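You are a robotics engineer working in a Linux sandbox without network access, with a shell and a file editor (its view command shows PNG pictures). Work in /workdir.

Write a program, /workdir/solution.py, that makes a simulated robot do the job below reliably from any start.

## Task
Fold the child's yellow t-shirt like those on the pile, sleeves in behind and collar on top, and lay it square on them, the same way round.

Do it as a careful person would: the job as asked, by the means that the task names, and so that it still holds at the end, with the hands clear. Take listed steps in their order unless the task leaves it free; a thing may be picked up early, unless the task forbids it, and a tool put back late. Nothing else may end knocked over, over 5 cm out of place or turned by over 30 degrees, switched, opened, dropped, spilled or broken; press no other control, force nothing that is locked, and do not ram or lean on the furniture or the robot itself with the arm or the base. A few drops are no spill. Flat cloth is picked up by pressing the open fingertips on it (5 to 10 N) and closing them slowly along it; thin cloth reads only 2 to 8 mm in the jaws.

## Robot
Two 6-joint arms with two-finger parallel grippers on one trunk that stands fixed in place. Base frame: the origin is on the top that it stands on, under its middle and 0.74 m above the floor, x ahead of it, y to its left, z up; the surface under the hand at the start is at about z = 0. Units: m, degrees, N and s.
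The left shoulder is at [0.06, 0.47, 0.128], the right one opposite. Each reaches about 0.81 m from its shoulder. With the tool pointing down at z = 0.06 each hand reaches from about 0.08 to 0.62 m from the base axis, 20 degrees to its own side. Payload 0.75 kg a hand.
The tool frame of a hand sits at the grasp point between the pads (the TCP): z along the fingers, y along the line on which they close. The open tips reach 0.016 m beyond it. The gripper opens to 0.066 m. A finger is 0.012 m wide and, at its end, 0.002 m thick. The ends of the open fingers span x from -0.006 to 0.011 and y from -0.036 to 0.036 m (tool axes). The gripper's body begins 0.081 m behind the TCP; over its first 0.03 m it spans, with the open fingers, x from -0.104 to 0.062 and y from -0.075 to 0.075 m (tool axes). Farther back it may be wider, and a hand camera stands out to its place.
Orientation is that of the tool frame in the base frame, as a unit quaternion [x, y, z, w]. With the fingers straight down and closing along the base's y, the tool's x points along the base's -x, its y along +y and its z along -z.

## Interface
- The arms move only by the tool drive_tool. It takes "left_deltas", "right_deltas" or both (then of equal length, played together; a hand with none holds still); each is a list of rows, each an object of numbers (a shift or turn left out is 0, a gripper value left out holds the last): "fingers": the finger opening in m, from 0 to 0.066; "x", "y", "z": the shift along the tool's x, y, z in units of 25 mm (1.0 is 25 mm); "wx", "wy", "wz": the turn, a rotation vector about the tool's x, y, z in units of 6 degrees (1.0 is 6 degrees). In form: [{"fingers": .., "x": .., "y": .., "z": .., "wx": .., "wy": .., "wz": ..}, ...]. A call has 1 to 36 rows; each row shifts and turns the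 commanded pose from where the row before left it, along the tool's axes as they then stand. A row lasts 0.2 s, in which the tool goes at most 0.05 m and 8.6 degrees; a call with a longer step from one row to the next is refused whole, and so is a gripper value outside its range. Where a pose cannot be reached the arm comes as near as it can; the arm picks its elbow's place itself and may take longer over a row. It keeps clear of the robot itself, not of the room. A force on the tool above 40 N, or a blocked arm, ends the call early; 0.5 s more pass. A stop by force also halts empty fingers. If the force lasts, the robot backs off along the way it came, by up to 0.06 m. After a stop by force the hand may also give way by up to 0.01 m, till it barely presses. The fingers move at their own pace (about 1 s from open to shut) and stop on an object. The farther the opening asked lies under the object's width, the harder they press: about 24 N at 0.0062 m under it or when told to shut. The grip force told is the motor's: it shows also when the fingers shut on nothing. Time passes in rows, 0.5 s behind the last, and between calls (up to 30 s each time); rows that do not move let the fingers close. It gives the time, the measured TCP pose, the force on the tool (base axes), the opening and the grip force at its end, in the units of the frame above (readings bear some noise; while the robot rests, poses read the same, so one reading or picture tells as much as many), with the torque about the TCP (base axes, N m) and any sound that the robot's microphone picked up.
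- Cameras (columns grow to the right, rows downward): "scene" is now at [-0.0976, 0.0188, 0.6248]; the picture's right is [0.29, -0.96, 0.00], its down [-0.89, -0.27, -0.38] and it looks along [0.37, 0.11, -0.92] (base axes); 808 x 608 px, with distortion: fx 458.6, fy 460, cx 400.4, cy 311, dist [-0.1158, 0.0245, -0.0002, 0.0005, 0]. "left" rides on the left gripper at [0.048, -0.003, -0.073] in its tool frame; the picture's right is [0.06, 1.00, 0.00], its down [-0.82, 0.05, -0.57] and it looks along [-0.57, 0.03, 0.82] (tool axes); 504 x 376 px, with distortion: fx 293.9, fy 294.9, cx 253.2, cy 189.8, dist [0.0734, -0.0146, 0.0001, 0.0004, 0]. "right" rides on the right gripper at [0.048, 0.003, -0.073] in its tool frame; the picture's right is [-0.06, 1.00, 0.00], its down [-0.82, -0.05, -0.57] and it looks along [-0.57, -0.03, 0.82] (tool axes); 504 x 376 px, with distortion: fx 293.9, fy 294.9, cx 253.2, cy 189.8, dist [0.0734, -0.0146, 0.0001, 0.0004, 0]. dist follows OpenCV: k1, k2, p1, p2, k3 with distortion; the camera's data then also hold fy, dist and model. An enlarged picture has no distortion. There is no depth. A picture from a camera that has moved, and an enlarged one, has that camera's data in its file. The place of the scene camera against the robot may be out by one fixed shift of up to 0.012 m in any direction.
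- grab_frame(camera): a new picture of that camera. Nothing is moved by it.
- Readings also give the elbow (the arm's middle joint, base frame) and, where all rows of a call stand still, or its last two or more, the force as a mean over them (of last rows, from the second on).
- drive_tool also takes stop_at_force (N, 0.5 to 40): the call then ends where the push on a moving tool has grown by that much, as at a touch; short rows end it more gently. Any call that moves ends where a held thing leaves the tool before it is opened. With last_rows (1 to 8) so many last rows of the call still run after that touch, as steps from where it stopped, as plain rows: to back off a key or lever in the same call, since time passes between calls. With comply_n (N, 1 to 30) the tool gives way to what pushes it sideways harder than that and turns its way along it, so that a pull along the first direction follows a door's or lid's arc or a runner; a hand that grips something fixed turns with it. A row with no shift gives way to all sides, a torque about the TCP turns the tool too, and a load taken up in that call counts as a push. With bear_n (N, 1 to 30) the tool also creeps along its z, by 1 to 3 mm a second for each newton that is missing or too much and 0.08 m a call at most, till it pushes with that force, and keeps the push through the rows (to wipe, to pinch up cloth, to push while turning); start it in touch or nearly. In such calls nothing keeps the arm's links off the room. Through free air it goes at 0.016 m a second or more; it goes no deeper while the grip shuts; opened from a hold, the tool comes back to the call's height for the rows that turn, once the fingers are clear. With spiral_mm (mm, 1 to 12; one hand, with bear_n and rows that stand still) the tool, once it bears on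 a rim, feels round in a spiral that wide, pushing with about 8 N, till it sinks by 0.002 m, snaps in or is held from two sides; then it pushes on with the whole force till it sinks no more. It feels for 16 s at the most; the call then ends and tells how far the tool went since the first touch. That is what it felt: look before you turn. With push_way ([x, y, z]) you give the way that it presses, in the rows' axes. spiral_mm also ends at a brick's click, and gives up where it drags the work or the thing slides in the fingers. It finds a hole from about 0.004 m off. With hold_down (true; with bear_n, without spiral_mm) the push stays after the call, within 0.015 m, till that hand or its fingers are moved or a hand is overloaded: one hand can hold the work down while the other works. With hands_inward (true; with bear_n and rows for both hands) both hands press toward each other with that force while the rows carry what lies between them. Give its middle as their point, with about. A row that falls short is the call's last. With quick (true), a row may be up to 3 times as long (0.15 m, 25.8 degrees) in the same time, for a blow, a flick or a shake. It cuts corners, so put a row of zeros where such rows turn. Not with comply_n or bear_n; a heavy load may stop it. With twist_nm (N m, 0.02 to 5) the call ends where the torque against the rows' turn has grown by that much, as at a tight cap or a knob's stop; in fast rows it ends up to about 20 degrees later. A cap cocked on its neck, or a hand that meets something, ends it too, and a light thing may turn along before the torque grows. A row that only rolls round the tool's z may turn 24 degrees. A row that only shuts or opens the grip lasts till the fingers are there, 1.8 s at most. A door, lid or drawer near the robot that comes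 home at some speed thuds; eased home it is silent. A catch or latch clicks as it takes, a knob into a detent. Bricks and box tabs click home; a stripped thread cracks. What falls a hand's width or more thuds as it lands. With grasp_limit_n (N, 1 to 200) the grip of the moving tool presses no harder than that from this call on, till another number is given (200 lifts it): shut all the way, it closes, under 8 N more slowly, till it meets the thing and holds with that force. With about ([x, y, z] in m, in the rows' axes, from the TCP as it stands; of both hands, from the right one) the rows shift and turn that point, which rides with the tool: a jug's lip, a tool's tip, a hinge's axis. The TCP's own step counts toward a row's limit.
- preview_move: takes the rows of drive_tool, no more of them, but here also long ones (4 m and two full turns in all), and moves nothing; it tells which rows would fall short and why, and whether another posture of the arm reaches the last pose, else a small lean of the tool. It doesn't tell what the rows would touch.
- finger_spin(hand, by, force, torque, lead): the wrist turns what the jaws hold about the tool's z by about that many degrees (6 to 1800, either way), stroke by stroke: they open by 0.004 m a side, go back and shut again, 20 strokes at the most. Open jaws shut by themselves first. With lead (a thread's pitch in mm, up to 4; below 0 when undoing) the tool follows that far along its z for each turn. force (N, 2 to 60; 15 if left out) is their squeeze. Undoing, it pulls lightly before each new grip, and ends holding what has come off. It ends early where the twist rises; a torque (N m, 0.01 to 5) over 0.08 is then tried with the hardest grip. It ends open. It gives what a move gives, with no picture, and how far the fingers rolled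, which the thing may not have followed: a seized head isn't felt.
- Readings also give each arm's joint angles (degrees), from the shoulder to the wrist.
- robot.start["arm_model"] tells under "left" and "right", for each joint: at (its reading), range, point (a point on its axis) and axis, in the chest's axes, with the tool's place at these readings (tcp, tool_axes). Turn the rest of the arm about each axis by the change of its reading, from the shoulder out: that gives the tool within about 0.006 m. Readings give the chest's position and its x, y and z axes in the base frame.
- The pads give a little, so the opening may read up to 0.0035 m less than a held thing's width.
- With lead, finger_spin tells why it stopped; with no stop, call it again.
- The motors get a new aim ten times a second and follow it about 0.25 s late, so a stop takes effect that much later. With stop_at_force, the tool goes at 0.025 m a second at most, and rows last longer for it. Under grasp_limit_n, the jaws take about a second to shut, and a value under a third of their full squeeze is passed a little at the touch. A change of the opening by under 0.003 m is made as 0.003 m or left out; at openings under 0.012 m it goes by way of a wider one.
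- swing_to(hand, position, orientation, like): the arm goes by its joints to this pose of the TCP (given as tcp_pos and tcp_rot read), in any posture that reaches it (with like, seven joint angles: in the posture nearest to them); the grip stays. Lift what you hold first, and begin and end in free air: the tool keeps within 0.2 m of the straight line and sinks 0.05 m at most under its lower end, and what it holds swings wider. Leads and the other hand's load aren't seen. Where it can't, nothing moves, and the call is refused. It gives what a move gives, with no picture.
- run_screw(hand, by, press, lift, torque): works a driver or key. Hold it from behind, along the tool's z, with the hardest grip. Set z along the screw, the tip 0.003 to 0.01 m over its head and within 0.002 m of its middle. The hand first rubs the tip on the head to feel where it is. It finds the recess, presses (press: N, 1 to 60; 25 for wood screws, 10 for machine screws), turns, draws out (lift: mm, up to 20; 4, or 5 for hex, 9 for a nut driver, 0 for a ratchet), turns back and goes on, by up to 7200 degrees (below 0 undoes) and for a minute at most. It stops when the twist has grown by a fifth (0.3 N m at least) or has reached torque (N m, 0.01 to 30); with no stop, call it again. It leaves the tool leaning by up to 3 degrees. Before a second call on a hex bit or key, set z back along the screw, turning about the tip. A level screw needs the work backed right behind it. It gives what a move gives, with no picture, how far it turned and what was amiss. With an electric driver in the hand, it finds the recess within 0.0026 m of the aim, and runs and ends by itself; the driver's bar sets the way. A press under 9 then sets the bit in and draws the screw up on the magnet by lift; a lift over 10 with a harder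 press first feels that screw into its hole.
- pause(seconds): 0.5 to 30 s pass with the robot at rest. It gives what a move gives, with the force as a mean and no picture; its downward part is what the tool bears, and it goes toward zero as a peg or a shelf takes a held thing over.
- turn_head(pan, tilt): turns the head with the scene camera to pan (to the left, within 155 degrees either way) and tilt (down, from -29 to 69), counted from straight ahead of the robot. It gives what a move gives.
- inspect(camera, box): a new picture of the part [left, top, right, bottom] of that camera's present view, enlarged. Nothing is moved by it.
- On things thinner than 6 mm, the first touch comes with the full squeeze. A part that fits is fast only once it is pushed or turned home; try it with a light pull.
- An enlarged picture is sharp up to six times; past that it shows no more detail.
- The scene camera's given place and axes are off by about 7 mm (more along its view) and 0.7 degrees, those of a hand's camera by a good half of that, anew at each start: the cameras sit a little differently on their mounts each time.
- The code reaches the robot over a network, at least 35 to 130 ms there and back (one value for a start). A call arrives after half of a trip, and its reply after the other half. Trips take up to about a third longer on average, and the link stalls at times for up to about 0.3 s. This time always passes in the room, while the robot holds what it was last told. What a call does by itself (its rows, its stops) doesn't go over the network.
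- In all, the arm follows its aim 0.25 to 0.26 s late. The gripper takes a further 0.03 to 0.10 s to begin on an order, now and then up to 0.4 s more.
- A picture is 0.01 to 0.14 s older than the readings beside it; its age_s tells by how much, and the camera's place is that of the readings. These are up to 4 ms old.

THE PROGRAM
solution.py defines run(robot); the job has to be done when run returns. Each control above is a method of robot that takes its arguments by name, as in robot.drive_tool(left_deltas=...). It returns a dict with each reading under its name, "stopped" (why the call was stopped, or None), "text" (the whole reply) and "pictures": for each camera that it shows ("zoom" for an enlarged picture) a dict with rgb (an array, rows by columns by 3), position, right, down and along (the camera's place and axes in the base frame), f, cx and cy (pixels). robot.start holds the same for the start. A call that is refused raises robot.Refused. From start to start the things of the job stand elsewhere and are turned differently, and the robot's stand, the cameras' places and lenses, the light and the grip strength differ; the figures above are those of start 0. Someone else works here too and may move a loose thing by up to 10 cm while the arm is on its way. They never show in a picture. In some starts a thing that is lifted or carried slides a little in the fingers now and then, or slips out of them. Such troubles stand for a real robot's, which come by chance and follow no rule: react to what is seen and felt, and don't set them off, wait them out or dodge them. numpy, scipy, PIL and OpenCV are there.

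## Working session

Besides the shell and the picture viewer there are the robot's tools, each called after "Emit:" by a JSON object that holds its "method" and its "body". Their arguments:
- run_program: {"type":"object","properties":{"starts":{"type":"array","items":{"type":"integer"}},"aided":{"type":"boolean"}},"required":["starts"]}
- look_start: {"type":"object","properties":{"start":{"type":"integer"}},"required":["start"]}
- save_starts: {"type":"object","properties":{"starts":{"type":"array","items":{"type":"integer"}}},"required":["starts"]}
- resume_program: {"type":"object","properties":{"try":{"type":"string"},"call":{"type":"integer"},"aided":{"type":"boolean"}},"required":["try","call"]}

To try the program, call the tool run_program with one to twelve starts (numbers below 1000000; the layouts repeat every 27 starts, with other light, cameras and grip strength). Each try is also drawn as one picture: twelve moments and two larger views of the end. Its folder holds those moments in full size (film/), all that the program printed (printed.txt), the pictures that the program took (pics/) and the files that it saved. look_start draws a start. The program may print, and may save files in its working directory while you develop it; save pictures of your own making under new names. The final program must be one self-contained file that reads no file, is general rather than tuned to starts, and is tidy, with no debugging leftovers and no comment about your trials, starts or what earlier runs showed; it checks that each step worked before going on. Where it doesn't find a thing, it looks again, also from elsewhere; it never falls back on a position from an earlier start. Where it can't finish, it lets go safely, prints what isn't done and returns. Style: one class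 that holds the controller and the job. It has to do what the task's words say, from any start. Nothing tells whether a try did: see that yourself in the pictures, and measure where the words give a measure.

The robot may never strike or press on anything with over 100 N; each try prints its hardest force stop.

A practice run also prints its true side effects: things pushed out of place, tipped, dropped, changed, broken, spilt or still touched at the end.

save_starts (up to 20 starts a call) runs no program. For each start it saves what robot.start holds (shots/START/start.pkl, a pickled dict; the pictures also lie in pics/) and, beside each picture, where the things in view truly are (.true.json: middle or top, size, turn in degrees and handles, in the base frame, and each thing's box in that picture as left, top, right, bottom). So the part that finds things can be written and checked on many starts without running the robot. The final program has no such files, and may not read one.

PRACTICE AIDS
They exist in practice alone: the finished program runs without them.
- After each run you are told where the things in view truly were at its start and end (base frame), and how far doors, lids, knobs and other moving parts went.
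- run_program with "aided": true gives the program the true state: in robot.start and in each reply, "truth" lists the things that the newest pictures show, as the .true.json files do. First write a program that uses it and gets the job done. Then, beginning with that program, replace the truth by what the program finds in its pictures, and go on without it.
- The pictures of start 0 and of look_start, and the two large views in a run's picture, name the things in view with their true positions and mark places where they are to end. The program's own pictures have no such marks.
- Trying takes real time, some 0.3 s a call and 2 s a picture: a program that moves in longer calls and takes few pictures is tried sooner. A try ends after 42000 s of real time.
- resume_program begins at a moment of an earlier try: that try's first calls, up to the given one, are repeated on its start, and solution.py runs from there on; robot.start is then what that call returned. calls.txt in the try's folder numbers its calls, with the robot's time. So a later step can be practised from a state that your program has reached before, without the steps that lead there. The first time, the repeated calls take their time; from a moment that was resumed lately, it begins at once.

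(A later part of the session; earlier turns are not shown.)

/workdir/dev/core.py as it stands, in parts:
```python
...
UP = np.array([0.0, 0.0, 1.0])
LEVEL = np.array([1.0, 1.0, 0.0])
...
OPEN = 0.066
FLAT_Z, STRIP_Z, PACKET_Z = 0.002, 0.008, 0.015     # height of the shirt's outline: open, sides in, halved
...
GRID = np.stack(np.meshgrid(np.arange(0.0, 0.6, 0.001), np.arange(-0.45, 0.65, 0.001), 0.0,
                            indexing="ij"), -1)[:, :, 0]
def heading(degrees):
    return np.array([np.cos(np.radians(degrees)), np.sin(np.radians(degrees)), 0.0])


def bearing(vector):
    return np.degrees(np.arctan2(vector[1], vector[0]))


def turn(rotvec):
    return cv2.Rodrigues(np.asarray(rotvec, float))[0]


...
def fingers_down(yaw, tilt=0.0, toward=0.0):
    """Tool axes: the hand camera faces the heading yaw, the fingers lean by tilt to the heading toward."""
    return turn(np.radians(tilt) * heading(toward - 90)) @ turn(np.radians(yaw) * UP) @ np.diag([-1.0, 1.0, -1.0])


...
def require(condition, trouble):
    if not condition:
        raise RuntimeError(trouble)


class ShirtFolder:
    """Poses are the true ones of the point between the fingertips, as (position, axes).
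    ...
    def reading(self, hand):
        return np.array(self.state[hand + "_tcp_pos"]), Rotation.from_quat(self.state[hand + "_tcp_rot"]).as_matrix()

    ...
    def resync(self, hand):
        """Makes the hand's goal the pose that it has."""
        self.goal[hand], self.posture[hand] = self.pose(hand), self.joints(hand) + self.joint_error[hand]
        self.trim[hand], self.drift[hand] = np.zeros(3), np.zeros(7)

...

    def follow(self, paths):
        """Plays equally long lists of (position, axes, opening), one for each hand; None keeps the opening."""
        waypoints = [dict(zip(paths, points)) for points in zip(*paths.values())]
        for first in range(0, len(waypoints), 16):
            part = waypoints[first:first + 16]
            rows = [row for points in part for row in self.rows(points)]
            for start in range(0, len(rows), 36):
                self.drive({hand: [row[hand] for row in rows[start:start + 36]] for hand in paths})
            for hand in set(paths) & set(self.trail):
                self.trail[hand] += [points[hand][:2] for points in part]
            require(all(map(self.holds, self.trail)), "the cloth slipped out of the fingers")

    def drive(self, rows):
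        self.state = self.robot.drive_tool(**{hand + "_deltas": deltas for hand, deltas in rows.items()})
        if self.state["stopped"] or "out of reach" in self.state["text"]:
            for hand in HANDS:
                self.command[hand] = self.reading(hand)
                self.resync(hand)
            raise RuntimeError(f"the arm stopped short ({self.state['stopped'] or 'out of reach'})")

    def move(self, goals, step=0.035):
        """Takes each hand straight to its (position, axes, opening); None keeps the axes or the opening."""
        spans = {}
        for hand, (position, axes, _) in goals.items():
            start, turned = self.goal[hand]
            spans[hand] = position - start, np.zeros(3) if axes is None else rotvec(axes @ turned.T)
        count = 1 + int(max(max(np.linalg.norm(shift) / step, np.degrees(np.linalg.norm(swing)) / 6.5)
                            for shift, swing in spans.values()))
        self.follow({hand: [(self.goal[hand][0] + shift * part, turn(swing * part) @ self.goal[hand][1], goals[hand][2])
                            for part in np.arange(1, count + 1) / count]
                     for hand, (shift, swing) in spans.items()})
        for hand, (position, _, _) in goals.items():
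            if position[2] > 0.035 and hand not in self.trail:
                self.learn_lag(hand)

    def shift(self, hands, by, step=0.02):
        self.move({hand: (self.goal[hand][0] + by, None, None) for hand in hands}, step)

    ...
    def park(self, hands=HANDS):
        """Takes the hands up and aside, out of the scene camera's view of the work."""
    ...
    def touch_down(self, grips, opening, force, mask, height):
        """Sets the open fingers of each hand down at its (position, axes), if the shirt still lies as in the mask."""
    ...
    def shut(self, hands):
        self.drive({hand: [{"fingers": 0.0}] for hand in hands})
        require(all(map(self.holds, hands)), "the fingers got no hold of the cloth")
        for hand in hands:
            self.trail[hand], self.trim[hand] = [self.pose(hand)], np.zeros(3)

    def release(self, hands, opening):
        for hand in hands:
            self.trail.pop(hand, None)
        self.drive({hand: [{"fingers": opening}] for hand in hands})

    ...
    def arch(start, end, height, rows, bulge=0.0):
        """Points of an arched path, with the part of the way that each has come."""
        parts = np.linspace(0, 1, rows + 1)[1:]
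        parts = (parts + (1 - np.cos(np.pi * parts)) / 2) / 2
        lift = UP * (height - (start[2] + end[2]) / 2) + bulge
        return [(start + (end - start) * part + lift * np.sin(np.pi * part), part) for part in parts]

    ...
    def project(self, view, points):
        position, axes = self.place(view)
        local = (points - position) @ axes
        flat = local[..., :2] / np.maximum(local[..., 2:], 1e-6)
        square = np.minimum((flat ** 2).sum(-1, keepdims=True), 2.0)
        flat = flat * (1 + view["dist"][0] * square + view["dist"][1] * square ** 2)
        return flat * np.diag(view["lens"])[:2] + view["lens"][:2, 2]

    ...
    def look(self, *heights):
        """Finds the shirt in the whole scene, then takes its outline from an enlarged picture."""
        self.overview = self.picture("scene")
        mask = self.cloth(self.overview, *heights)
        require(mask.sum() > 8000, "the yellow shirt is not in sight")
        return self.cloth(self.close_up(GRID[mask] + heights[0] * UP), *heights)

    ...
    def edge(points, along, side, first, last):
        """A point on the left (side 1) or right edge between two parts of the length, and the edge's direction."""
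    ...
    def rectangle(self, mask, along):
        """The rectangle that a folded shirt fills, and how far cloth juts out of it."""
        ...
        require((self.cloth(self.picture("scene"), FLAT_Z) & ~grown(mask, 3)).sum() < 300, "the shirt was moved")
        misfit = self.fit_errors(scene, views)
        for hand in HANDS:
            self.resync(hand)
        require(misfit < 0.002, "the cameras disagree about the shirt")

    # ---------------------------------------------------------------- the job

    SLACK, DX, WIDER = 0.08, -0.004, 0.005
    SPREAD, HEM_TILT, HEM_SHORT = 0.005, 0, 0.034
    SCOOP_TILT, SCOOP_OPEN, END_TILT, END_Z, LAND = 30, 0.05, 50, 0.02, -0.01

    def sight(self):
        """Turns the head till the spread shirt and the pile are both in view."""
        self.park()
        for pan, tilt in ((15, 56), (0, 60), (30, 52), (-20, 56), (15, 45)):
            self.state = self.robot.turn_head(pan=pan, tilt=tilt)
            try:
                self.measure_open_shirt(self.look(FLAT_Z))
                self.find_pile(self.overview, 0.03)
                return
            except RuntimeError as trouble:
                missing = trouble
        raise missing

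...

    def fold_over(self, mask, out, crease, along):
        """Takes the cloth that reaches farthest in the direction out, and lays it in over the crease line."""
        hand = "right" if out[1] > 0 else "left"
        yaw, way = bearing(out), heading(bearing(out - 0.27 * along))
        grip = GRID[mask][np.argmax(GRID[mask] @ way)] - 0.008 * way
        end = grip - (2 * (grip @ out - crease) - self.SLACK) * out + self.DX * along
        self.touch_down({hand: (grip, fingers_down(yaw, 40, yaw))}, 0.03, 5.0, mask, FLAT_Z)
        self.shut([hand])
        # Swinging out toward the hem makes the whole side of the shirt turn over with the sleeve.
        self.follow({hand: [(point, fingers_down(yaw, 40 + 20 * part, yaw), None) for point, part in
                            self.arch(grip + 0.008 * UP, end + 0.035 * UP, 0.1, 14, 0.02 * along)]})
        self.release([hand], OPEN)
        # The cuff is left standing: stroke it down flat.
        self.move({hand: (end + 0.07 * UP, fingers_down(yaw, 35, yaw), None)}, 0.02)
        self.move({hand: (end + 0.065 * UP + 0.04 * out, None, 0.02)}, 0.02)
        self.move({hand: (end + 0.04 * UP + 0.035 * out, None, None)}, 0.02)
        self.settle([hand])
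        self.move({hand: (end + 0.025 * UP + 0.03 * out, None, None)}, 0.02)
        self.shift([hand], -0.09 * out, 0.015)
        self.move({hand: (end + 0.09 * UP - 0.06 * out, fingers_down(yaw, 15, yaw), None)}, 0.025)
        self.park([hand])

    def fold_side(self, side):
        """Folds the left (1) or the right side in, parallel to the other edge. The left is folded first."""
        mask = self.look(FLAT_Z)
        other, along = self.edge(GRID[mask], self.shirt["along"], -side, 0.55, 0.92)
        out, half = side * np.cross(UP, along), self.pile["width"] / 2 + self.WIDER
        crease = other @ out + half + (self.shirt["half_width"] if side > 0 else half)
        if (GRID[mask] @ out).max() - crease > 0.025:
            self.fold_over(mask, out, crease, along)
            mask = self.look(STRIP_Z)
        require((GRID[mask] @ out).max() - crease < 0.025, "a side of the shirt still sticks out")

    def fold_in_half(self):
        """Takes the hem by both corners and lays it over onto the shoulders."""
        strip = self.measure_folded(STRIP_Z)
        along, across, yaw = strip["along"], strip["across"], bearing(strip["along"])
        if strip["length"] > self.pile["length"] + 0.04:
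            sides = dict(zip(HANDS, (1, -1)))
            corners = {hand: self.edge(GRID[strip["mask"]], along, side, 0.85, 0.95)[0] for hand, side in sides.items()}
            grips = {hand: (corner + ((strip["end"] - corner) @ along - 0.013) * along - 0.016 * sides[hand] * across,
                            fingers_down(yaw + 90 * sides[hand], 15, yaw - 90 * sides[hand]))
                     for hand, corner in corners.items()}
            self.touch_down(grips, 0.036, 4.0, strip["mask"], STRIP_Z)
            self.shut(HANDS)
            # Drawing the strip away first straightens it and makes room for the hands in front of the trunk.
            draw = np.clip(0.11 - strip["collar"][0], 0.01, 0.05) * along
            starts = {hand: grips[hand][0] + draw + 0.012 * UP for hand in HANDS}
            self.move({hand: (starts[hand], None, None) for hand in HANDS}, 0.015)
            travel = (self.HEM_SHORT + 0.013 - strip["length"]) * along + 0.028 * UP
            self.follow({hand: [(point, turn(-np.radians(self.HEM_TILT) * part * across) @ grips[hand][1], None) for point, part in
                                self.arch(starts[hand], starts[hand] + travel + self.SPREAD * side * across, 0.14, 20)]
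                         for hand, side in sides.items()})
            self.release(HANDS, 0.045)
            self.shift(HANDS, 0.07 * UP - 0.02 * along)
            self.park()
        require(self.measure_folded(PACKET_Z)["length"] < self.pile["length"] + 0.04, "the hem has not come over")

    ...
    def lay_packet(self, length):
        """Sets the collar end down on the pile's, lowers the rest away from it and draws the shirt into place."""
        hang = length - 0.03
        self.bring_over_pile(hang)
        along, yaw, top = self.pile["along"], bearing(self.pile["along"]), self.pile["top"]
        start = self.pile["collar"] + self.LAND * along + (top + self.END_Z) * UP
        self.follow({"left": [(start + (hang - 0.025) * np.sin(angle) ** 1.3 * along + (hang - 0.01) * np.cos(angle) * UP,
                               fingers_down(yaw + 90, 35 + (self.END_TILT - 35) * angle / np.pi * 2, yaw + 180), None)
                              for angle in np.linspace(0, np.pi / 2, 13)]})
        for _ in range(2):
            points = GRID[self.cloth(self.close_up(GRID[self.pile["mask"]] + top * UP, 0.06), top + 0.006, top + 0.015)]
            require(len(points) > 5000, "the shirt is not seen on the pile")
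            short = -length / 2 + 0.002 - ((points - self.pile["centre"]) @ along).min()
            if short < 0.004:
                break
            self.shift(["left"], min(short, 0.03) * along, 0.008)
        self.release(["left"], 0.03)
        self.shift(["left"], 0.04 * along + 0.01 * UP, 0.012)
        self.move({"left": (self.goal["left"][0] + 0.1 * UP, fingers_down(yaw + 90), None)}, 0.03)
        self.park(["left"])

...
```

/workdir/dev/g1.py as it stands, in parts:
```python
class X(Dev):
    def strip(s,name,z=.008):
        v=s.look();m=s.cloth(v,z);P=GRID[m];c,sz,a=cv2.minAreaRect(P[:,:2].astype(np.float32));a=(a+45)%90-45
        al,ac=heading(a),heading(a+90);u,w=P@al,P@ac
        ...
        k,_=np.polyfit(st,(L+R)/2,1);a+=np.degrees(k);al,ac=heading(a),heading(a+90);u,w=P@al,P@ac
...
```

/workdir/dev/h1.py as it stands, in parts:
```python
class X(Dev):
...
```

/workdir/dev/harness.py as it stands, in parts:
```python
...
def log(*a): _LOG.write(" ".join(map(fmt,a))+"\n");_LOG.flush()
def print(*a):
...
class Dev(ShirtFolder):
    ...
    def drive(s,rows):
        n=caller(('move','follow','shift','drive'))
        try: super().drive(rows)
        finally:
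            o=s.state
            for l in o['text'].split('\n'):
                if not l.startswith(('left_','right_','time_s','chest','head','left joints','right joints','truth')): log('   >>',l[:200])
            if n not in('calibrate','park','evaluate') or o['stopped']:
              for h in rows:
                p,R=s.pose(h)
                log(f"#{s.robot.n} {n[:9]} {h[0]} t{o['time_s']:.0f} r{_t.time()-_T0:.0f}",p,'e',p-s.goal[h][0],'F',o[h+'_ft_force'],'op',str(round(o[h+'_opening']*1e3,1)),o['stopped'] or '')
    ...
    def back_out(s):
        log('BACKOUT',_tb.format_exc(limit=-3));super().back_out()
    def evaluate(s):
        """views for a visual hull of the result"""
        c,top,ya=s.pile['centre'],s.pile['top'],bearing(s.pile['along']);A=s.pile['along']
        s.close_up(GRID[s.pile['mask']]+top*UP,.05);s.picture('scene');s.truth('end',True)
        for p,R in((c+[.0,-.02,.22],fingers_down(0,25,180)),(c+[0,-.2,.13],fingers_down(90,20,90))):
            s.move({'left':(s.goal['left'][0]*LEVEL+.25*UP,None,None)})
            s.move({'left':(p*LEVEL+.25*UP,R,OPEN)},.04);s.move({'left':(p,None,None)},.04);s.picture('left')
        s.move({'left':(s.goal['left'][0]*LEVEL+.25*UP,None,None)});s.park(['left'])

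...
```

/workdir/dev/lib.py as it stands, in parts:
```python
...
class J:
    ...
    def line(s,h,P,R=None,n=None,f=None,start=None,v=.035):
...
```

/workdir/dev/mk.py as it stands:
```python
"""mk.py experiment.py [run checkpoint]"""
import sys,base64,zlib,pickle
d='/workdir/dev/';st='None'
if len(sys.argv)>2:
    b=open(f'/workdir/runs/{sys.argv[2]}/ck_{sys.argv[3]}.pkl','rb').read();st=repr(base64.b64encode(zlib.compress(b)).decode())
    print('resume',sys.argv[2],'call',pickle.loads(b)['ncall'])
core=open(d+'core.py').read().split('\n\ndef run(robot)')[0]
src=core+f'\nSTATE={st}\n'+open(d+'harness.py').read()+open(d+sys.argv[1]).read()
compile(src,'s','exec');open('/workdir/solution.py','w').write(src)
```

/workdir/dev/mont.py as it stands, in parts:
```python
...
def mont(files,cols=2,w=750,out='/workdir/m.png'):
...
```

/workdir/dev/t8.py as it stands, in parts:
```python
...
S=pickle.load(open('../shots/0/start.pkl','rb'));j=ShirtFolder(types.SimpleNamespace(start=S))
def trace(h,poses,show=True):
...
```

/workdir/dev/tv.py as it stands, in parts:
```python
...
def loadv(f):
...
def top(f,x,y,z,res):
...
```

View /workdir/c.png

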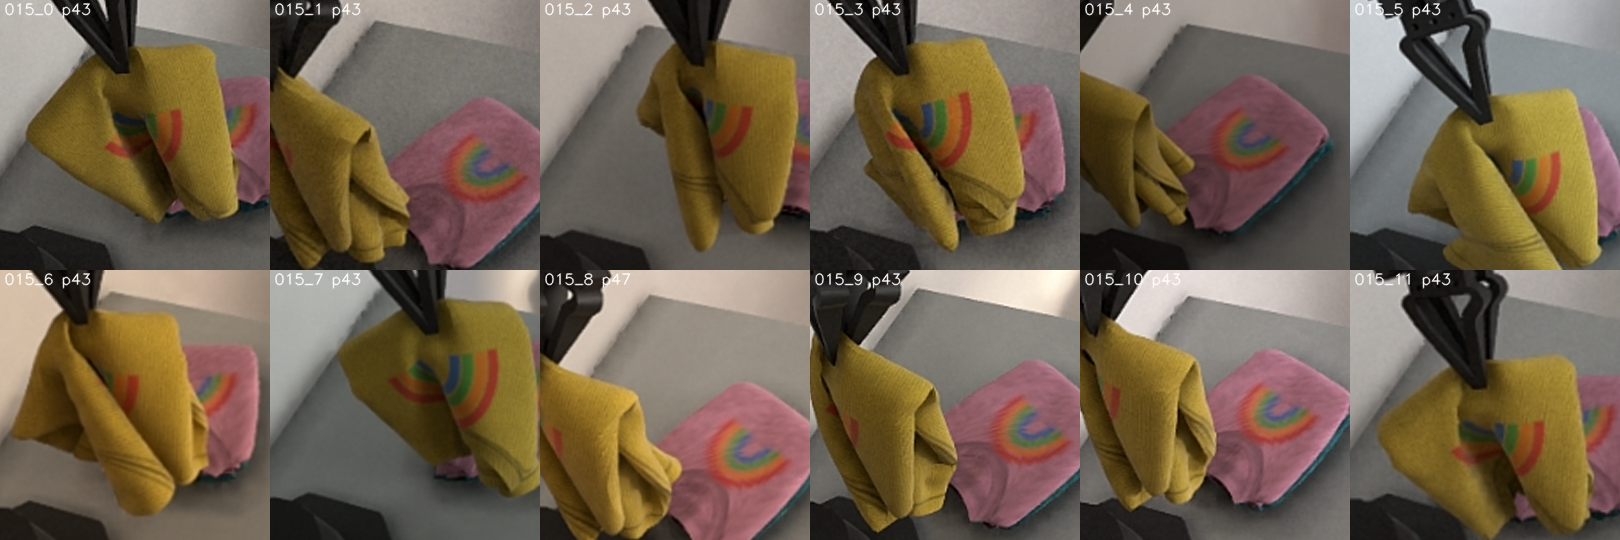

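View /workdir/m.png

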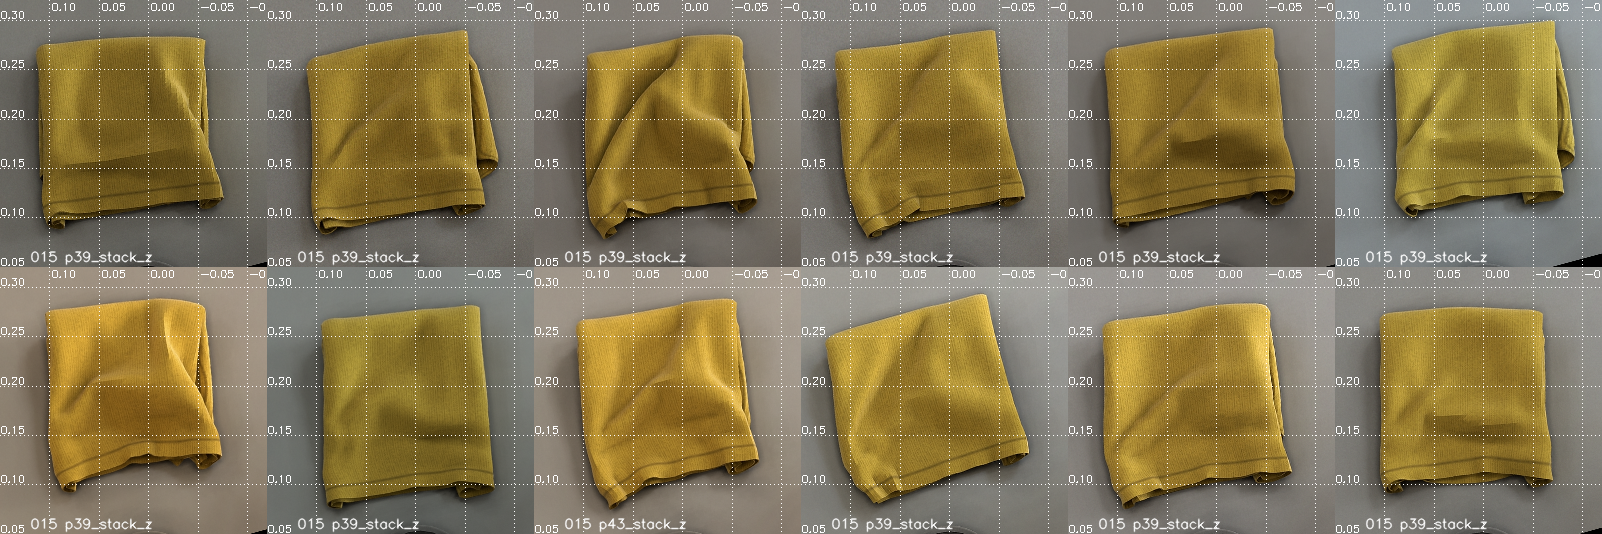

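```bash
cd /workdir; grep -h ">>" runs/015_start*/log.txt | sed 's/row [0-9]*/row N/g' | sort | uniq -c | sort -rn | cut -c1-260; for s in 2 8; do grep -B4 ">>" runs/015_start$s/log.txt | grep "^#" | cut -c1-100 | tail -8; done; cd dev; python3 - <<'EOF'
from t8 import *
end=np.array([.145,-.003,0]);out=heading(-90)
for h,sg in(('left',1),):
  trace('left',[([.33,.3,.24],fingers_down(-35)),([.155,-.18,.09],fingers_down(-90,40,-90)),([.155,-.18,.0],fingers_down(-90,40,-90)),([.17,-.09,.1],fingers_down(-90,50,-90)),(end+.035*UP,fingers_down(-90,60,-90)),(end+.044*UP,fingers_down(-90,54,-90)),(end+.052*UP,fingers_down(-90,47,-90)),(end+.061*UP,fingers_down(-90,41,-90)),(end+.07*UP,fingers_down(-90,35,-90)),(end+.025*UP+.03*out,fingers_down(-90,35,-90)),(end+.025*UP-.06*out,fingers_down(-90,35,-90))])
EOF
```

```text
      3    >> left hand out of reach, approached as far as the arm can: row N (row N: the arm can't take that pose from this posture; short by 0.008 m and 5.0 degrees)
      2    >> left hand out of reach, approached as far as the arm can: row N (row N: the arm can't take that pose from this posture; short by 0.013 m and 4.0 degrees)
      1    >> left hand out of reach, approached as far as the arm can: row N (row N: the arm can't take that pose from this posture; short by 0.016 m and 3.0 degrees)
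      1    >> left hand out of reach, approached as far as the arm can: row N (row N: the arm can't take that pose from this posture; short by 0.01 m and 4.0 degrees)
      1    >> left hand out of reach, approached as far as the arm can: row N (row N: the arm can't take that pose from this posture; short by 0.009 m and 6.0 degrees)
      1    >> left hand out of reach, approached as far as the arm can: row N (row N: the arm can't take that pose from this posture; short by 0.009 m and 5.0 degrees)
      1    >> left hand out of reach, approached as far as the arm can: row N (row N: joint 6 at its end (1 is at the shoulder); short by 0.019 m and 1.0 degrees)
      1    >> left hand out of reach, approached as far as the arm can: row N (row N: joint 5 at its end (1 is at the shoulder); short by 0.009 m and 4.0 degrees)
#72 touch_dow l t90 r405 [ 155 -185    6] e [ 1 -5 10] F [-2.0, 4.1, 9.2] op 30.0 
#73 shut l t96 r533 [ 162 -184    6] e [ 8 -4 10] F [1.1, 2.6, 7.8] op 3.2 
#74 fold_over l t99 r610 [148 -10  36] e [5 0 1] F [1.2, -0.5, 2.9] op 3.2 
#75 release l t101 r643 [146  -9  35] e [3 2 0] F [-0.8, 0.3, 1.1] op 65.9 
#83 press l t100 r445 [ 157 -182    4] e [ 0 -3 12] F [-1.6, 3.6, 8.0] op 30.0 
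#84 shut l t105 r577 [ 161 -182    4] e [ 5 -3 12] F [0.0, 5.8, 7.6] op 3.3 
#85 fold_over l t109 r662 [141 -18  36] e [ 2 -1  1] F [0.8, -2.3, 3.6] op 3.3 
#86 release l t110 r691 [141 -18  35] e [2 0 0] F [1.1, -1.5, 3.6] op 66.0 
#105 fold_in_h l t141 r1096 [139  87  49] e [ 2 -7  9] F [0.6, -2.4, 2.9] op 2.9 
#105 fold_in_h r t141 r1096 [157 -57  42] e [7 2 2] F [1.6, 1.9, 3.1] op 3.3 
#106 release l t142 r1132 [139  88  48] e [ 1 -6  8] F [1.1, -1.9, 2.5] op 44.7 
#106 release r t142 r1132 [155 -59  40] e [6 0 0] F [0.1, -3.5, 0.8] op 45.4 
[330. 300. 240.] [32. -7.  0. 93.  0. 94. -3.] elbow y 0.459 miss 0.0
[ 155. -180.   90.] [ 79.  37.   0.  67.  11.  37. -17.] elbow y 0.244 miss 0.0
[ 155. -180.    0.] [ 79.  44.   0.  72.  16.  25. -23.] elbow y 0.222 miss 0.0
[170. -90. 100.] [ 74.  19.   0. 102.  50.  16. -59.] elbow y 0.323 miss 0.0
[145.  -3.  35.] [  73.   16.    0.  132.  151.   31. -163.] elbow y 0.334 miss 0.0
[145.  -3.  44.] [  74.   13.    0.  129.  138.   19. -150.] elbow y 0.35 miss 0.0
[145.  -3.  52.] [  75.   11.    0.  124.   95.   11. -106.] elbow y 0.359 miss 0.0
[145.  -3.  61.] [ 76.  10.   0. 119.  41.  14. -52.] elbow y 0.364 miss 0.0
[145.  -3.  70.] [ 76.  10.   0. 114.  20.  23. -30.] elbow y 0.363 miss 0.0
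[145. -33.  25.] [ 77.  19.   0. 110.  24.  18. -33.] elbow y 0.318 miss 0.0
[145.  57.  25.] [ 74.   7.   0. 130.  44.  13. -57.] elbow y 0.379 miss 0.0
```

```bash
cd /workdir; python3 dev/mont.py 4 420 $(for s in 0 11 7; do echo runs/015_start$s/p44*.png runs/015_start$s/p45*.png runs/015_start$s/p4[89]*.png; done); sed -n '/CHECKPOINT half/,$p' runs/015_start0/log.txt | grep -v pic | cut -c1-250; grep -h PILE runs/015_start{1,2,3,4,5,6,7}/log.txt | grep -v "top=0.0300" | sed -n '1~3p' | cut -c1-150
```

```text
== CHECKPOINT half call 105
FOLDED length=0.1847 width=0.1713 jut=0.0093 collar=[97 19  0] end=[282  31   0] ang=3.7 L [88 87 87 86 85 83 84] R [-94 -88 -84 -84 -85 -85 -87]
TRUTH f {'name': 'yellow t-shirt', 'centre': [0.205, 0.023, 0.011], 'corners': [[0.094, 0.102, 0.009], [0.12, -0.077, 0.014], [0.279, -0.058, 0.015], [0.266, 0.114, 0.01]], 'top_z': 0.039, 'lies_open': 0.32, 'neck': [0.13, 0.025, 0.002]}
#108 touch_dow l t142 r1041 [265  30 102] e [ 1  1 -1] F [-7.4, 9.9, -2.2] op 49.6 
#109 touch_dow l t143 r1042 [265  30  52] e [1 0 0] F [1.8, -0.9, 2.8] op 49.6 
#111 touch_dow l t144 r1048 [265  30  12] e [1 1 4] F [2.2, -0.1, 10.8] op 48.9 
#112 take_pack l t146 r1082 [263  28   4] e [ 5 -1  8] F [7.2, -4.7, 12.5] op 5.7 
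#113 shut l t146 r1108 [263  28   4] e [ 5 -1  8] F [6.8, -4.3, 13.0] op 5.7 
#114 take_pack l t149 r1197 [169  24 215] e [ 1  1 -5] F [4.4, -13.4, 4.4] op 4.9 
#115 bring_ove l t153 r1295 [249  72 238] e [-1  2 -3] F [-0.5, -0.5, -4.1] op 4.8 
PILE length=0.1722 width=0.1542 jut=0.0041 collar=[222 338   0] end=[379 407   0] top=0.0370 ang=23.7 [301 372   0]
PILE length=0.1720 width=0.1551 jut=0.0036 collar=[221 338   0] end=[379 405   0] top=0.0370 ang=23.1 [300 372   0]
#118 bring_ove l t157 r1410 [271 150 241] e [ 1  0 -1] F [5.4, -7.9, 3.8] op 4.8 
#119 bring_ove l t159 r1477 [211 335 243] e [-1  1  1] F [5.2, -1.9, 2.8] op 4.8 
#121 lay_packe l t163 r1608 [333 383  58] e [ 2 -2  1] F [-6.6, -1.9, 2.1] op 4.8 
#123 lay_packe l t164 r1673 [357 393  58] e [ 1 -2  1] F [-8.9, -0.2, 0.8] op 4.8 
#125 lay_packe l t166 r1718 [366 397  57] e [ 0 -3  0] F [-8.4, -1.5, 0.6] op 4.8 
#126 release l t167 r1751 [366 397  58] e [ 1 -2  1] F [-8.8, -1.3, 1.3] op 29.8 
#127 lay_packe l t168 r1769 [403 413  67] e [ 1 -2  0] F [-9.2, -1.7, 0.4] op 29.8 
#128 lay_packe l t170 r1771 [402 417 166] e [ 0  2 -1] F [8.3, -0.5, 2.3] op 29.8 
== CHECKPOINT laid call 130
TRUTH end {'name': 'yellow t-shirt', 'centre': [0.299, 0.382, 0.055], 'corners': [[0.194, 0.4, 0.074], [0.228, 0.289, 0.041], [0.39, 0.34, 0.049], [0.322, 0.483, 0.058]], 'top_z': 0.08, 'lies_open': 0.28, 'neck': [0.229, 0.337, 0.051]}
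TRUTH end {'name': 'folded pink t-shirt', 'centre': [0.295, 0.366, 0.03], 'size': [0.163, 0.178, 0.02], 'yaw': 113.0, 'tilt': 0, 'foot_top_z': [0.02, 0.04]}
TRUTH end {'name': 'folded teal t-shirt', 'centre': [0.295, 0.369, 0.01], 'size': [0.163, 0.178, 0.02], 'yaw': 110.0, 'tilt': 0, 'foot_top_z': [-0.002, 0.022]}
PRINT The shirt lies folded on the pile.
PILE length=0.1711 width=0.1562 jut=0.0045 collar=[175 398   0] end=[329 323   0] top=0.0450 ang=-25.9 [252 360   0]
PILE length=0.1707 width=0.1545 jut=0.0040 collar=[226 305   0] end=[396 316   0] top=0.0330 ang=3.6 [311 310   0]
PILE length=0.1707 width=0.1543 jut=0.0030 collar=[205 359   0] end=[359 433   0] top=0.0360 ang=25.9 [282 396   0]
PILE length=0.1715 width=0.1589 jut=0.0026 collar=[201 462   0] end=[355 386   0] top=0.0330 ang=-26.1 [278 424   0]
PILE length=0.1721 width=0.1541 jut=0.0033 collar=[180 315   0] end=[319 416   0] top=0.0350 ang=36.0 [249 365   0]
PILE length=0.1696 width=0.1543 jut=0.0038 collar=[213 378   0] end=[376 425   0] top=0.0380 ang=16.1 [295 402   0]
PILE length=0.1728 width=0.1556 jut=0.0037 collar=[236 312   0] end=[396 376   0] top=0.0360 ang=21.5 [316 344   0]
```

View /workdir/m.png

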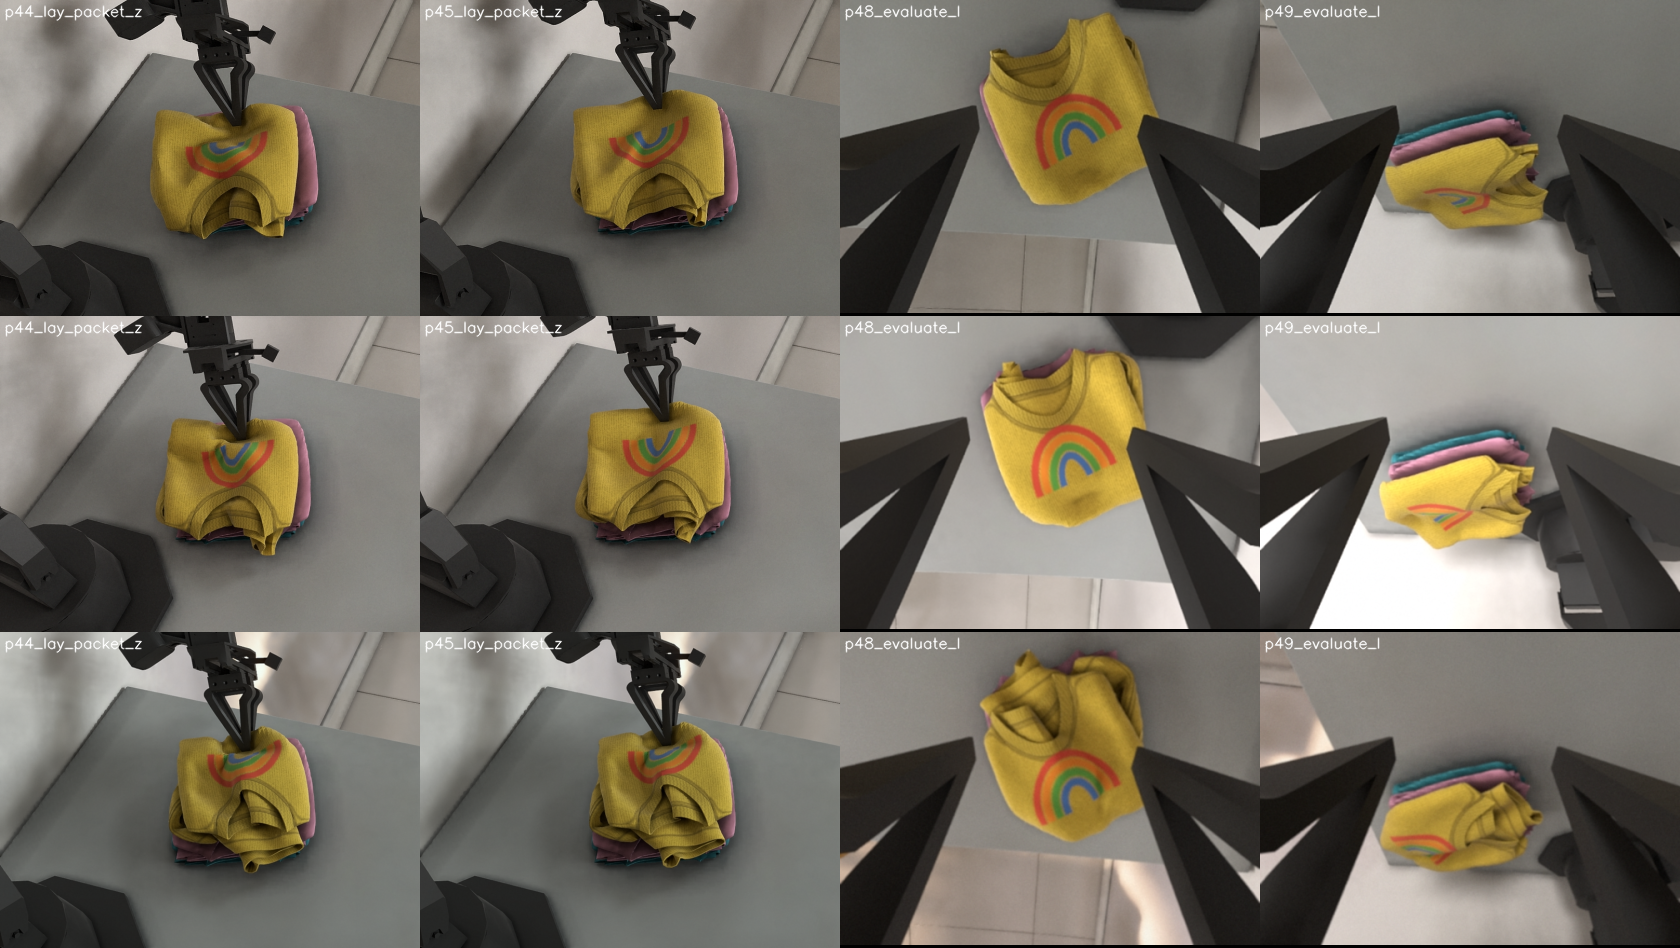

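```bash
cd /workdir; sed -n '/CHECKPOINT open/,/CHECKPOINT one/p' runs/015_start6/log.txt | grep "^#" | cut -c1-100; for s in 0 1 2 3 4 5 6 7 8 9 10 11; do echo $s $(grep " shut" runs/015_start$s/log.txt | head -4| sed 's/.*r[0-9]* \[ *[-0-9]* *[-0-9]* *\([-0-9]*\)\] e.*/\1/' | tr '\n' ' '); done; cd dev; python3 - <<'EOF'
from t8 import *
import t8
def worst(h,sg,t0,t1,off):
    yaw=-90*sg;y=lambda v:.02+sg*v
    q=np.radians(S[h+'_joint angles']);Q=[]
    P=[([.33,.3*sg,.24],fingers_down(-35*sg)),([.155,y(-.2),.09],fingers_down(yaw,t0,yaw)),([.155,y(-.2),0],fingers_down(yaw,t0,yaw))]+[(p,fingers_down(yaw,t0+(t1-t0)*t,yaw-sg*off*t)) for p,t in ShirtFolder.arch(np.array([.155,y(-.2),.008]),np.array([.15,y(-.015),.035]),.1,8,np.array([.02,0,0]))]+[([.15,y(-.015),.07],fingers_down(yaw,35,yaw-sg*off)),([.15,y(-.045),.022],fingers_down(yaw,35,yaw)),([.15,y(.045),.022],fingers_down(yaw,35,yaw))]
    o=trace(h,P,False);Q=np.array([q for q,_ in o])[2:];print(h,t0,t1,off,'q5',Q[:,4].round(),'q6',Q[:,5].round(),'q7 range',Q[:,6].min().round(),Q[:,6].max().round())
for a in((40,40,0),(40,45,0),(40,50,20),(40,55,25),(30,45,10)):
    worst('left',1,*a);worst('right',-1,*a)
EOF
```

```text
#49 touch_dow r t63 r70 [160 226  87] e [ 0 -4 -3] F [-3.0, -15.5, -0.3] op 29.9 
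#50 touch_dow r t64 r71 [160 230  40] e [1 0 0] F [-0.3, 0.7, 3.4] op 29.9 
#52 touch_dow r t66 r91 [161 235   7] e [ 2  5 11] F [-0.4, 0.5, 6.7] op 29.9 
#53 press r t66 r110 [161 236   7] e [ 2  5 13] F [0.1, 0.8, 7.9] op 29.9 
#54 shut r t68 r142 [167 235   7] e [ 8  5 13] F [0.3, -4.1, 8.5] op 2.6 
#55 fold_over r t71 r228 [158  59  39] e [1 2 4] F [0.3, 1.4, 3.3] op 2.6 
#56 release r t73 r253 [157  58  38] e [1 2 3] F [1.0, 1.4, 3.7] op 65.8 
#57 fold_over r t75 r267 [159  56  71] e [2 0 1] F [0.2, -5.4, -0.4] op 65.8 
#58 fold_over r t76 r269 [160  95  63] e [ 4 -1 -2] F [-1.0, -9.7, -0.1] op 19.8 
#59 fold_over r t78 r270 [160  94  41] e [4 3 1] F [0.6, 1.2, 3.1] op 19.8 
#60 settle r t78 r271 [156  91  35] e [ 0  0 -5] F [4.1, 5.1, -1.1] op 19.8 
#61 settle r t79 r272 [156  88  34] e [-1 -3 -6] F [2.6, 6.0, -4.2] op 19.8 
#62 fold_over r t80 r272 [154  84  24] e [-2 -2 -1] F [-0.2, 4.2, -0.1] op 19.8 
#63 fold_over r t82 r302 [155  -4  26] e [-2  0  1] F [1.5, 8.1, -1.9] op 19.8 
#64 fold_over r t84 r308 [159  -7  92] e [ 3 -3  2] F [-1.7, -7.5, -0.8] op 19.8 
0 6 4 3 2
1 9 6 3 7
2 8 6 2 2
3 8 2 -1 4
4 7 4 0 4
5 6 5 2 1
6 7 4 4 3
7 6 4 3 2
8 5 4 2 4
9 9 4 1 7
10 7 6 3 2
11 6 4 4 4
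left 40 40 0 q5 [16. 17. 18. 19. 21. 24. 30. 41. 54. 22. 27. 49.] q6 [25. 26. 28. 29. 28. 25. 20. 15. 12. 23. 17. 13.] q7 range -65.0 -23.0
right 40 40 0 q5 [12. 12. 14. 15. 17. 20. 24. 31. 41. 18. 20. 38.] q6 [32. 33. 33. 33. 32. 28. 23. 17. 14. 26. 21. 14.] q7 range -50.0 -18.0
left 40 45 0 q5 [16. 17. 19. 21. 25. 32. 46. 70. 96. 22. 27. 49.] q6 [25. 26. 26. 26. 25. 21. 16. 12. 11. 23. 17. 13.] q7 range -108.0 -23.0
right 40 45 0 q5 [12. 13. 15. 17. 20. 26. 36. 55. 79. 18. 20. 38.] q6 [32. 32. 32. 31. 28. 23. 17. 12. 10. 26. 21. 14.] q7 range -89.0 -18.0
left 40 50 20 q5 [16. 21. 27. 35. 44. 55. 68. 80. 87. 39. 27. 49.] q6 [25. 26. 27. 28. 29. 30. 30. 31. 33. 36. 17. 13.] q7 range -100.0 -23.0
right 40 50 20 q5 [12. 16. 21. 29. 38. 49. 63. 75. 83. 36. 20. 38.] q6 [32. 32. 32. 32. 32. 31. 30. 30. 32. 38. 21. 14.] q7 range -93.0 -18.0
left 40 55 25 q5 [16. 22. 31. 41. 52. 65. 77. 86. 91. 41. 27. 49.] q6 [25. 25. 26. 28. 30. 32. 35. 38. 41. 40. 17. 13.] q7 range -104.0 -23.0
right 40 55 25 q5 [12. 17. 24. 34. 46. 59. 73. 83. 89. 38. 20. 38.] q6 [32. 32. 31. 31. 32. 32. 34. 37. 39. 41. 21. 14.] q7 range -98.0 -18.0
left 30 45 10 q5 [ 7.  9. 12. 17. 23. 32. 47. 66. 83. 34. 27. 49.] q6 [43. 42. 40. 38. 34. 29. 24. 21. 21. 29. 17. 13.] q7 range -95.0 -14.0
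right 30 45 10 q5 [ 6.  7. 10. 14. 19. 28. 41. 58. 74. 30. 20. 38.] q6 [54. 51. 47. 43. 38. 32. 26. 22. 20. 31. 21. 14.] q7 range -84.0 -11.0
```

```bash
cd /workdir/dev; python3 - <<'EOF'
s=open('core.py').read()
a=s.index('    def follow(');b=s.index('    def move(')
s=s[:a]+'''    def follow(self, paths):
        """Plays equally long lists of (position, axes, opening), one for each hand; None keeps the opening."""
        waypoints = [dict(zip(paths, points)) for points in zip(*paths.values())]
        while waypoints:
            part = waypoints[:20]
            rows = [row for points in part for row in self.rows(points)]
            if not all(self.drive({hand: [row[hand] for row in rows[first:first + 36]] for hand in paths})
                       for first in range(0, len(rows), 36)):
                misses = [max(np.linalg.norm(self.goal[hand][0] - points[hand][0]) for hand in paths) for points in part]
                require(min(misses) < 0.03, "the place is out of the arm's reach")
                part = part[:np.argmin(misses) + 1]
            for hand in set(paths) & set(self.trail):
                self.trail[hand] += [points[hand][:2] for points in part]
            require(all(map(self.holds, self.trail)), "the cloth slipped out of the fingers")
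            waypoints = waypoints[len(part):]

    def drive(self, rows):
        """Sends rows to the arms; tells whether all of them could be reached."""
        self.state = self.robot.drive_tool(**{hand + "_deltas": deltas for hand, deltas in rows.items()})
        short = self.state["stopped"] or "out of reach" in self.state["text"]
        if short:
            for hand in rows:
                self.command[hand] = self.reading(hand)
                self.resync(hand)
        require(not self.state["stopped"], f"the arm was stopped ({self.state['stopped']})")
        return not short

'''+s[b:]
a=s.index('    SLACK, DX');b=s.index('    def sight(')
s=s[:a]+'''    SLACK, DX, WIDER, T1, OFF, STROKE = 0.08, -0.006, 0.002, 50, 20, 0.021
    SPREAD, HEM_SHORT = 0.005, 0.056
    SCOOP_TILT, SCOOP_OPEN, END_TILT, END_Z, LAND = 30, 0.05, 50, 0.02, -0.01

'''+s[b:]
a=s.index('    def fold_over(');b=s.index('    def fold_in_half(')
s=s[:a]+'''    def fold_over(self, mask, out, crease, along):
        """Takes the cloth that reaches farthest in the direction out, and lays it in over the crease line."""
        hand, side = ("right", 1) if out[1] > 0 else ("left", -1)
        yaw, way = bearing(out), heading(bearing(out - 0.27 * along))
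        grip = GRID[mask][np.argmax(GRID[mask] @ way)] - 0.008 * way
        end = grip - (2 * (grip @ out - crease) - self.SLACK) * out + self.DX * along
        self.touch_down({hand: (grip, fingers_down(yaw, 40, yaw))}, 0.03, 5.0, mask, FLAT_Z)
        self.shut([hand])
        # Swinging out toward the hem turns the whole side over with the sleeve; the lean keeps the wrist bent.
        self.follow({hand: [(point, fingers_down(yaw, 40 + (self.T1 - 40) * part, yaw + self.OFF * side * part), None) for point, part in
                            self.arch(grip + 0.008 * UP, end + 0.035 * UP, 0.1, 14, 0.02 * along)]})
        self.release([hand], OPEN)
        # The cuff is left curled back: stroke it down flat.
        self.move({hand: (end + 0.07 * UP, fingers_down(yaw, 30, yaw + 10 * side), None)}, 0.02)
        self.move({hand: (end + 0.065 * UP + 0.04 * out, None, 0.02)}, 0.02)
        self.move({hand: (end + self.STROKE * UP + 0.03 * out, None, None)}, 0.015)
        self.shift([hand], -0.09 * out, 0.015)
        self.move({hand: (end + 0.09 * UP - 0.06 * out, fingers_down(yaw, 15, yaw), None)}, 0.025)
        self.park([hand])

    def fold_side(self, side):
        """Folds the left (1) or the right side in, measuring from the other edge. The left is folded first."""
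        mask = self.look(FLAT_Z)
        (other, other_way), (_, own_way) = (self.edge(GRID[mask], self.shirt["along"], which, 0.55, 0.92)
                                            for which in (-side, side))
        along = max(other_way, own_way, key=self.shirt["along"].dot)
        out, half = side * np.cross(UP, along), self.pile["width"] / 2 + self.WIDER
        crease = other @ out + half + (self.shirt["half_width"] if side > 0 else half)
        if (GRID[mask] @ out).max() - crease > 0.025:
            self.fold_over(mask, out, crease, along)
            mask = self.look(STRIP_Z)
        require((GRID[mask] @ out).max() - crease < 0.025, "a side of the shirt still sticks out")

'''+s[b:]
s=s.replace("(point, turn(-np.radians(self.HEM_TILT) * part * across) @ grips[hand][1], None) for point, part in","(point, grips[hand][1], None) for point, _ in")
s=s.replace('''        self.shift(["left"], 0.04 * along + 0.01 * UP, 0.012)
''','''        self.move({"left": (self.goal["left"][0] + 0.035 * along + 0.015 * UP, fingers_down(yaw + 90, 42, yaw + 180), None)}, 0.012)
''')
open('core.py','w').write(s)
s=open('harness.py').read().replace("(c+[.0,-.02,.22],fingers_down(0,25,180))","(c+[.02,-.005,.27],fingers_down(0,24,180))").replace("try: super().drive(rows)","try: return super().drive(rows)").replace("_tb.format_exc(limit=-3)","_tb.format_exc().strip().split('\\n')[-1],[f.name for f in _tb.extract_tb(_s.exc_info()[2])]")
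s=s.replace("s.move({'left':(p*LEVEL+.25*UP,R,OPEN)},.04);","s.move({'left':(p*LEVEL+.27*UP,R,OPEN)},.04);")
open('harness.py','w').write(s)
s=open('h1.py').read()
a=s.index('V={');b=s.index('def run')
s=s[:a]+"V={0:dict(),1:dict(T1=30,OFF=0),2:dict(SCOOP_OPEN=.06),3:dict(WIDER=-.002),4:dict(SCOOP_TILT=40,SCOOP_OPEN=.055),5:dict(STROKE=.019),6:dict(),7:dict(T1=55,OFF=25,END_Z=.012),8:dict(SCOOP_OPEN=.066),9:dict(T1=40,OFF=15,WIDER=.005),10:dict(SCOOP_OPEN=.04),11:dict(HEM_SHORT=.066)}\n"+s[b:]
open('h1.py','w').write(s)
EOF
python3 mk.py h1.py; cat > rep.py <<'EOF'
"""rep.py run what: montage over all starts of a run"""
import sys,glob,re,ast,json
from tv import *
run,what=sys.argv[1:3];D=sorted(glob.glob(f'/workdir/runs/{run}_start*'),key=lambda d:int(d.split('start')[-1]))
def pick(d,pat,i):
    f=sorted(glob.glob(f'{d}/p*_{pat}.png'),key=lambda f:int(os.path.basename(f)[1:].split('_')[0]));return f[i] if f and -len(f)<=i<len(f) else None
def label(im,d,t=''): cv2.putText(im,d.split('start')[-1]+' '+t,(4,16),0,.55,(255,255,255),1,cv2.LINE_AA);return im
def truth(d,tag):
    return [ast.literal_eval(l.split(' ',2)[2]) for l in open(d+'/log.txt') if l.startswith('TRUTH '+tag)]
def inpile(d,f,z,res=.0008,n=330):
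    T=[t for t in truth(d,'end') if 'pink' in t['name']][0];j,v=loadv(f);A=heading(T['yaw']-90);B=np.cross(UP,A);c=np.array(T['centre'])*LEVEL
    g=(n/2-np.arange(n))*res;P=c+g[:,None,None]*A+g[None,:,None]*B+z*UP;uv=j.project(v,P).astype(np.float32)
    im=cv2.remap(np.ascontiguousarray(v['rgb'][:,:,::-1]),uv[...,0],uv[...,1],cv2.INTER_CUBIC)
    for m,col in((0,(255,0,0)),(.025,(0,0,255))): cv2.rectangle(im,(int(n/2-(.0815+m)/res),int(n/2-(.089+m)/res)),(int(n/2+(.0815+m)/res),int(n/2+(.089+m)/res)),col)
    return im
ims=[]
for d in D:
    if what=='strip': f=pick(d,'fold_in_half_z',0);im=f and top(f,(.04,.45),(-.12,.16),.008,.00105)
    if what=='pack': f=pick(d,'stack_z',0);im=f and top(f,(.06,.33),(-.12,.15),.015,.001)
    if what=='end': f=pick(d,'evaluate_z',int(sys.argv[3]) if sys.argv[3:] else 0);im=f and cv2.resize(cv2.imread(f),(400,300),interpolation=cv2.INTER_AREA)
    if what=='over': f=pick(d,'evaluate_l',int(sys.argv[3]) if sys.argv[3:] else 0);im=f and inpile(d,f,.057)
    if what=='pic': f=pick(d,sys.argv[3],int(sys.argv[4]));im=f and cv2.resize(cv2.imread(f),(400,300),interpolation=cv2.INTER_AREA)
    if what=='sum':
        L=open(d+'/log.txt').read();print(d.split('start')[-1],L.split('\n')[0][:70],'| grips',' '.join(re.findall(r' shut .* op ([\d.]+)',L)),'| top',[int(t['top_z']*1e3) for t in truth(d,'') if 'top_z' in t],'|',[(int(float(a)*1e3),int(float(b)*1e3),c) for a,b,c in re.findall(r'FOLDED length=(\S+) width=(\S+).* ang=(\S+)',L)[:2]],'| short',L.count('>>'),re.findall('BACKOUT (.*)',L),[p for p in re.findall('PRINT (.*)',L) if not p.startswith('The shirt lies')])
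        E=truth(d,'end')
        if E:
            T=[t for t in E if 'pink' in t['name']][0];Y=[t for t in E if 'yellow' in t['name']][0];A=heading(T['yaw']-90);M=np.array([A,np.cross(UP,A)]);f=lambda p:((np.array(p)-T['centre'])@M.T*1e3).round().astype(int).tolist()
            print('     centre',f(Y['centre']),'corners',f(Y['corners']),'neck',f(Y['neck']),Y['lies_open'])
        continue
    if f: ims.append(label(np.ascontiguousarray(im),d))
if ims: mont(ims,4 if what in('end','pic') else 6 if what!='over' else 4,ims[0].shape[1],f'/workdir/m_{what}.png')
EOF
python3 rep.py 015 sum | head -4
```

```text
0 {} | grips 2.5 3.4 6.7 4.1 5.7 | top [23, 39, 39, 80] | [(352, 173, '1.4'), (184, 171, '3.7')] | short 0 [] []
     centre [10, 13] corners [[-80, 71], [-92, -45], [77, -61], [71, 97]] neck [-72, -1] 0.28
1 {'SPREAD': 0.01} | grips 2.2 3.5 6.4 3.8 6.7 | top [37, 37, 37, 86] | [(353, 169, '2.5'), (185, 178, '5.4')] | short 1 ['Traceback (most recent call last):'] []
     centre [1, 0] corners [[-74, -48], [71, -72], [87, 19], [-74, 77]] neck [-58, 24] 0.26
```

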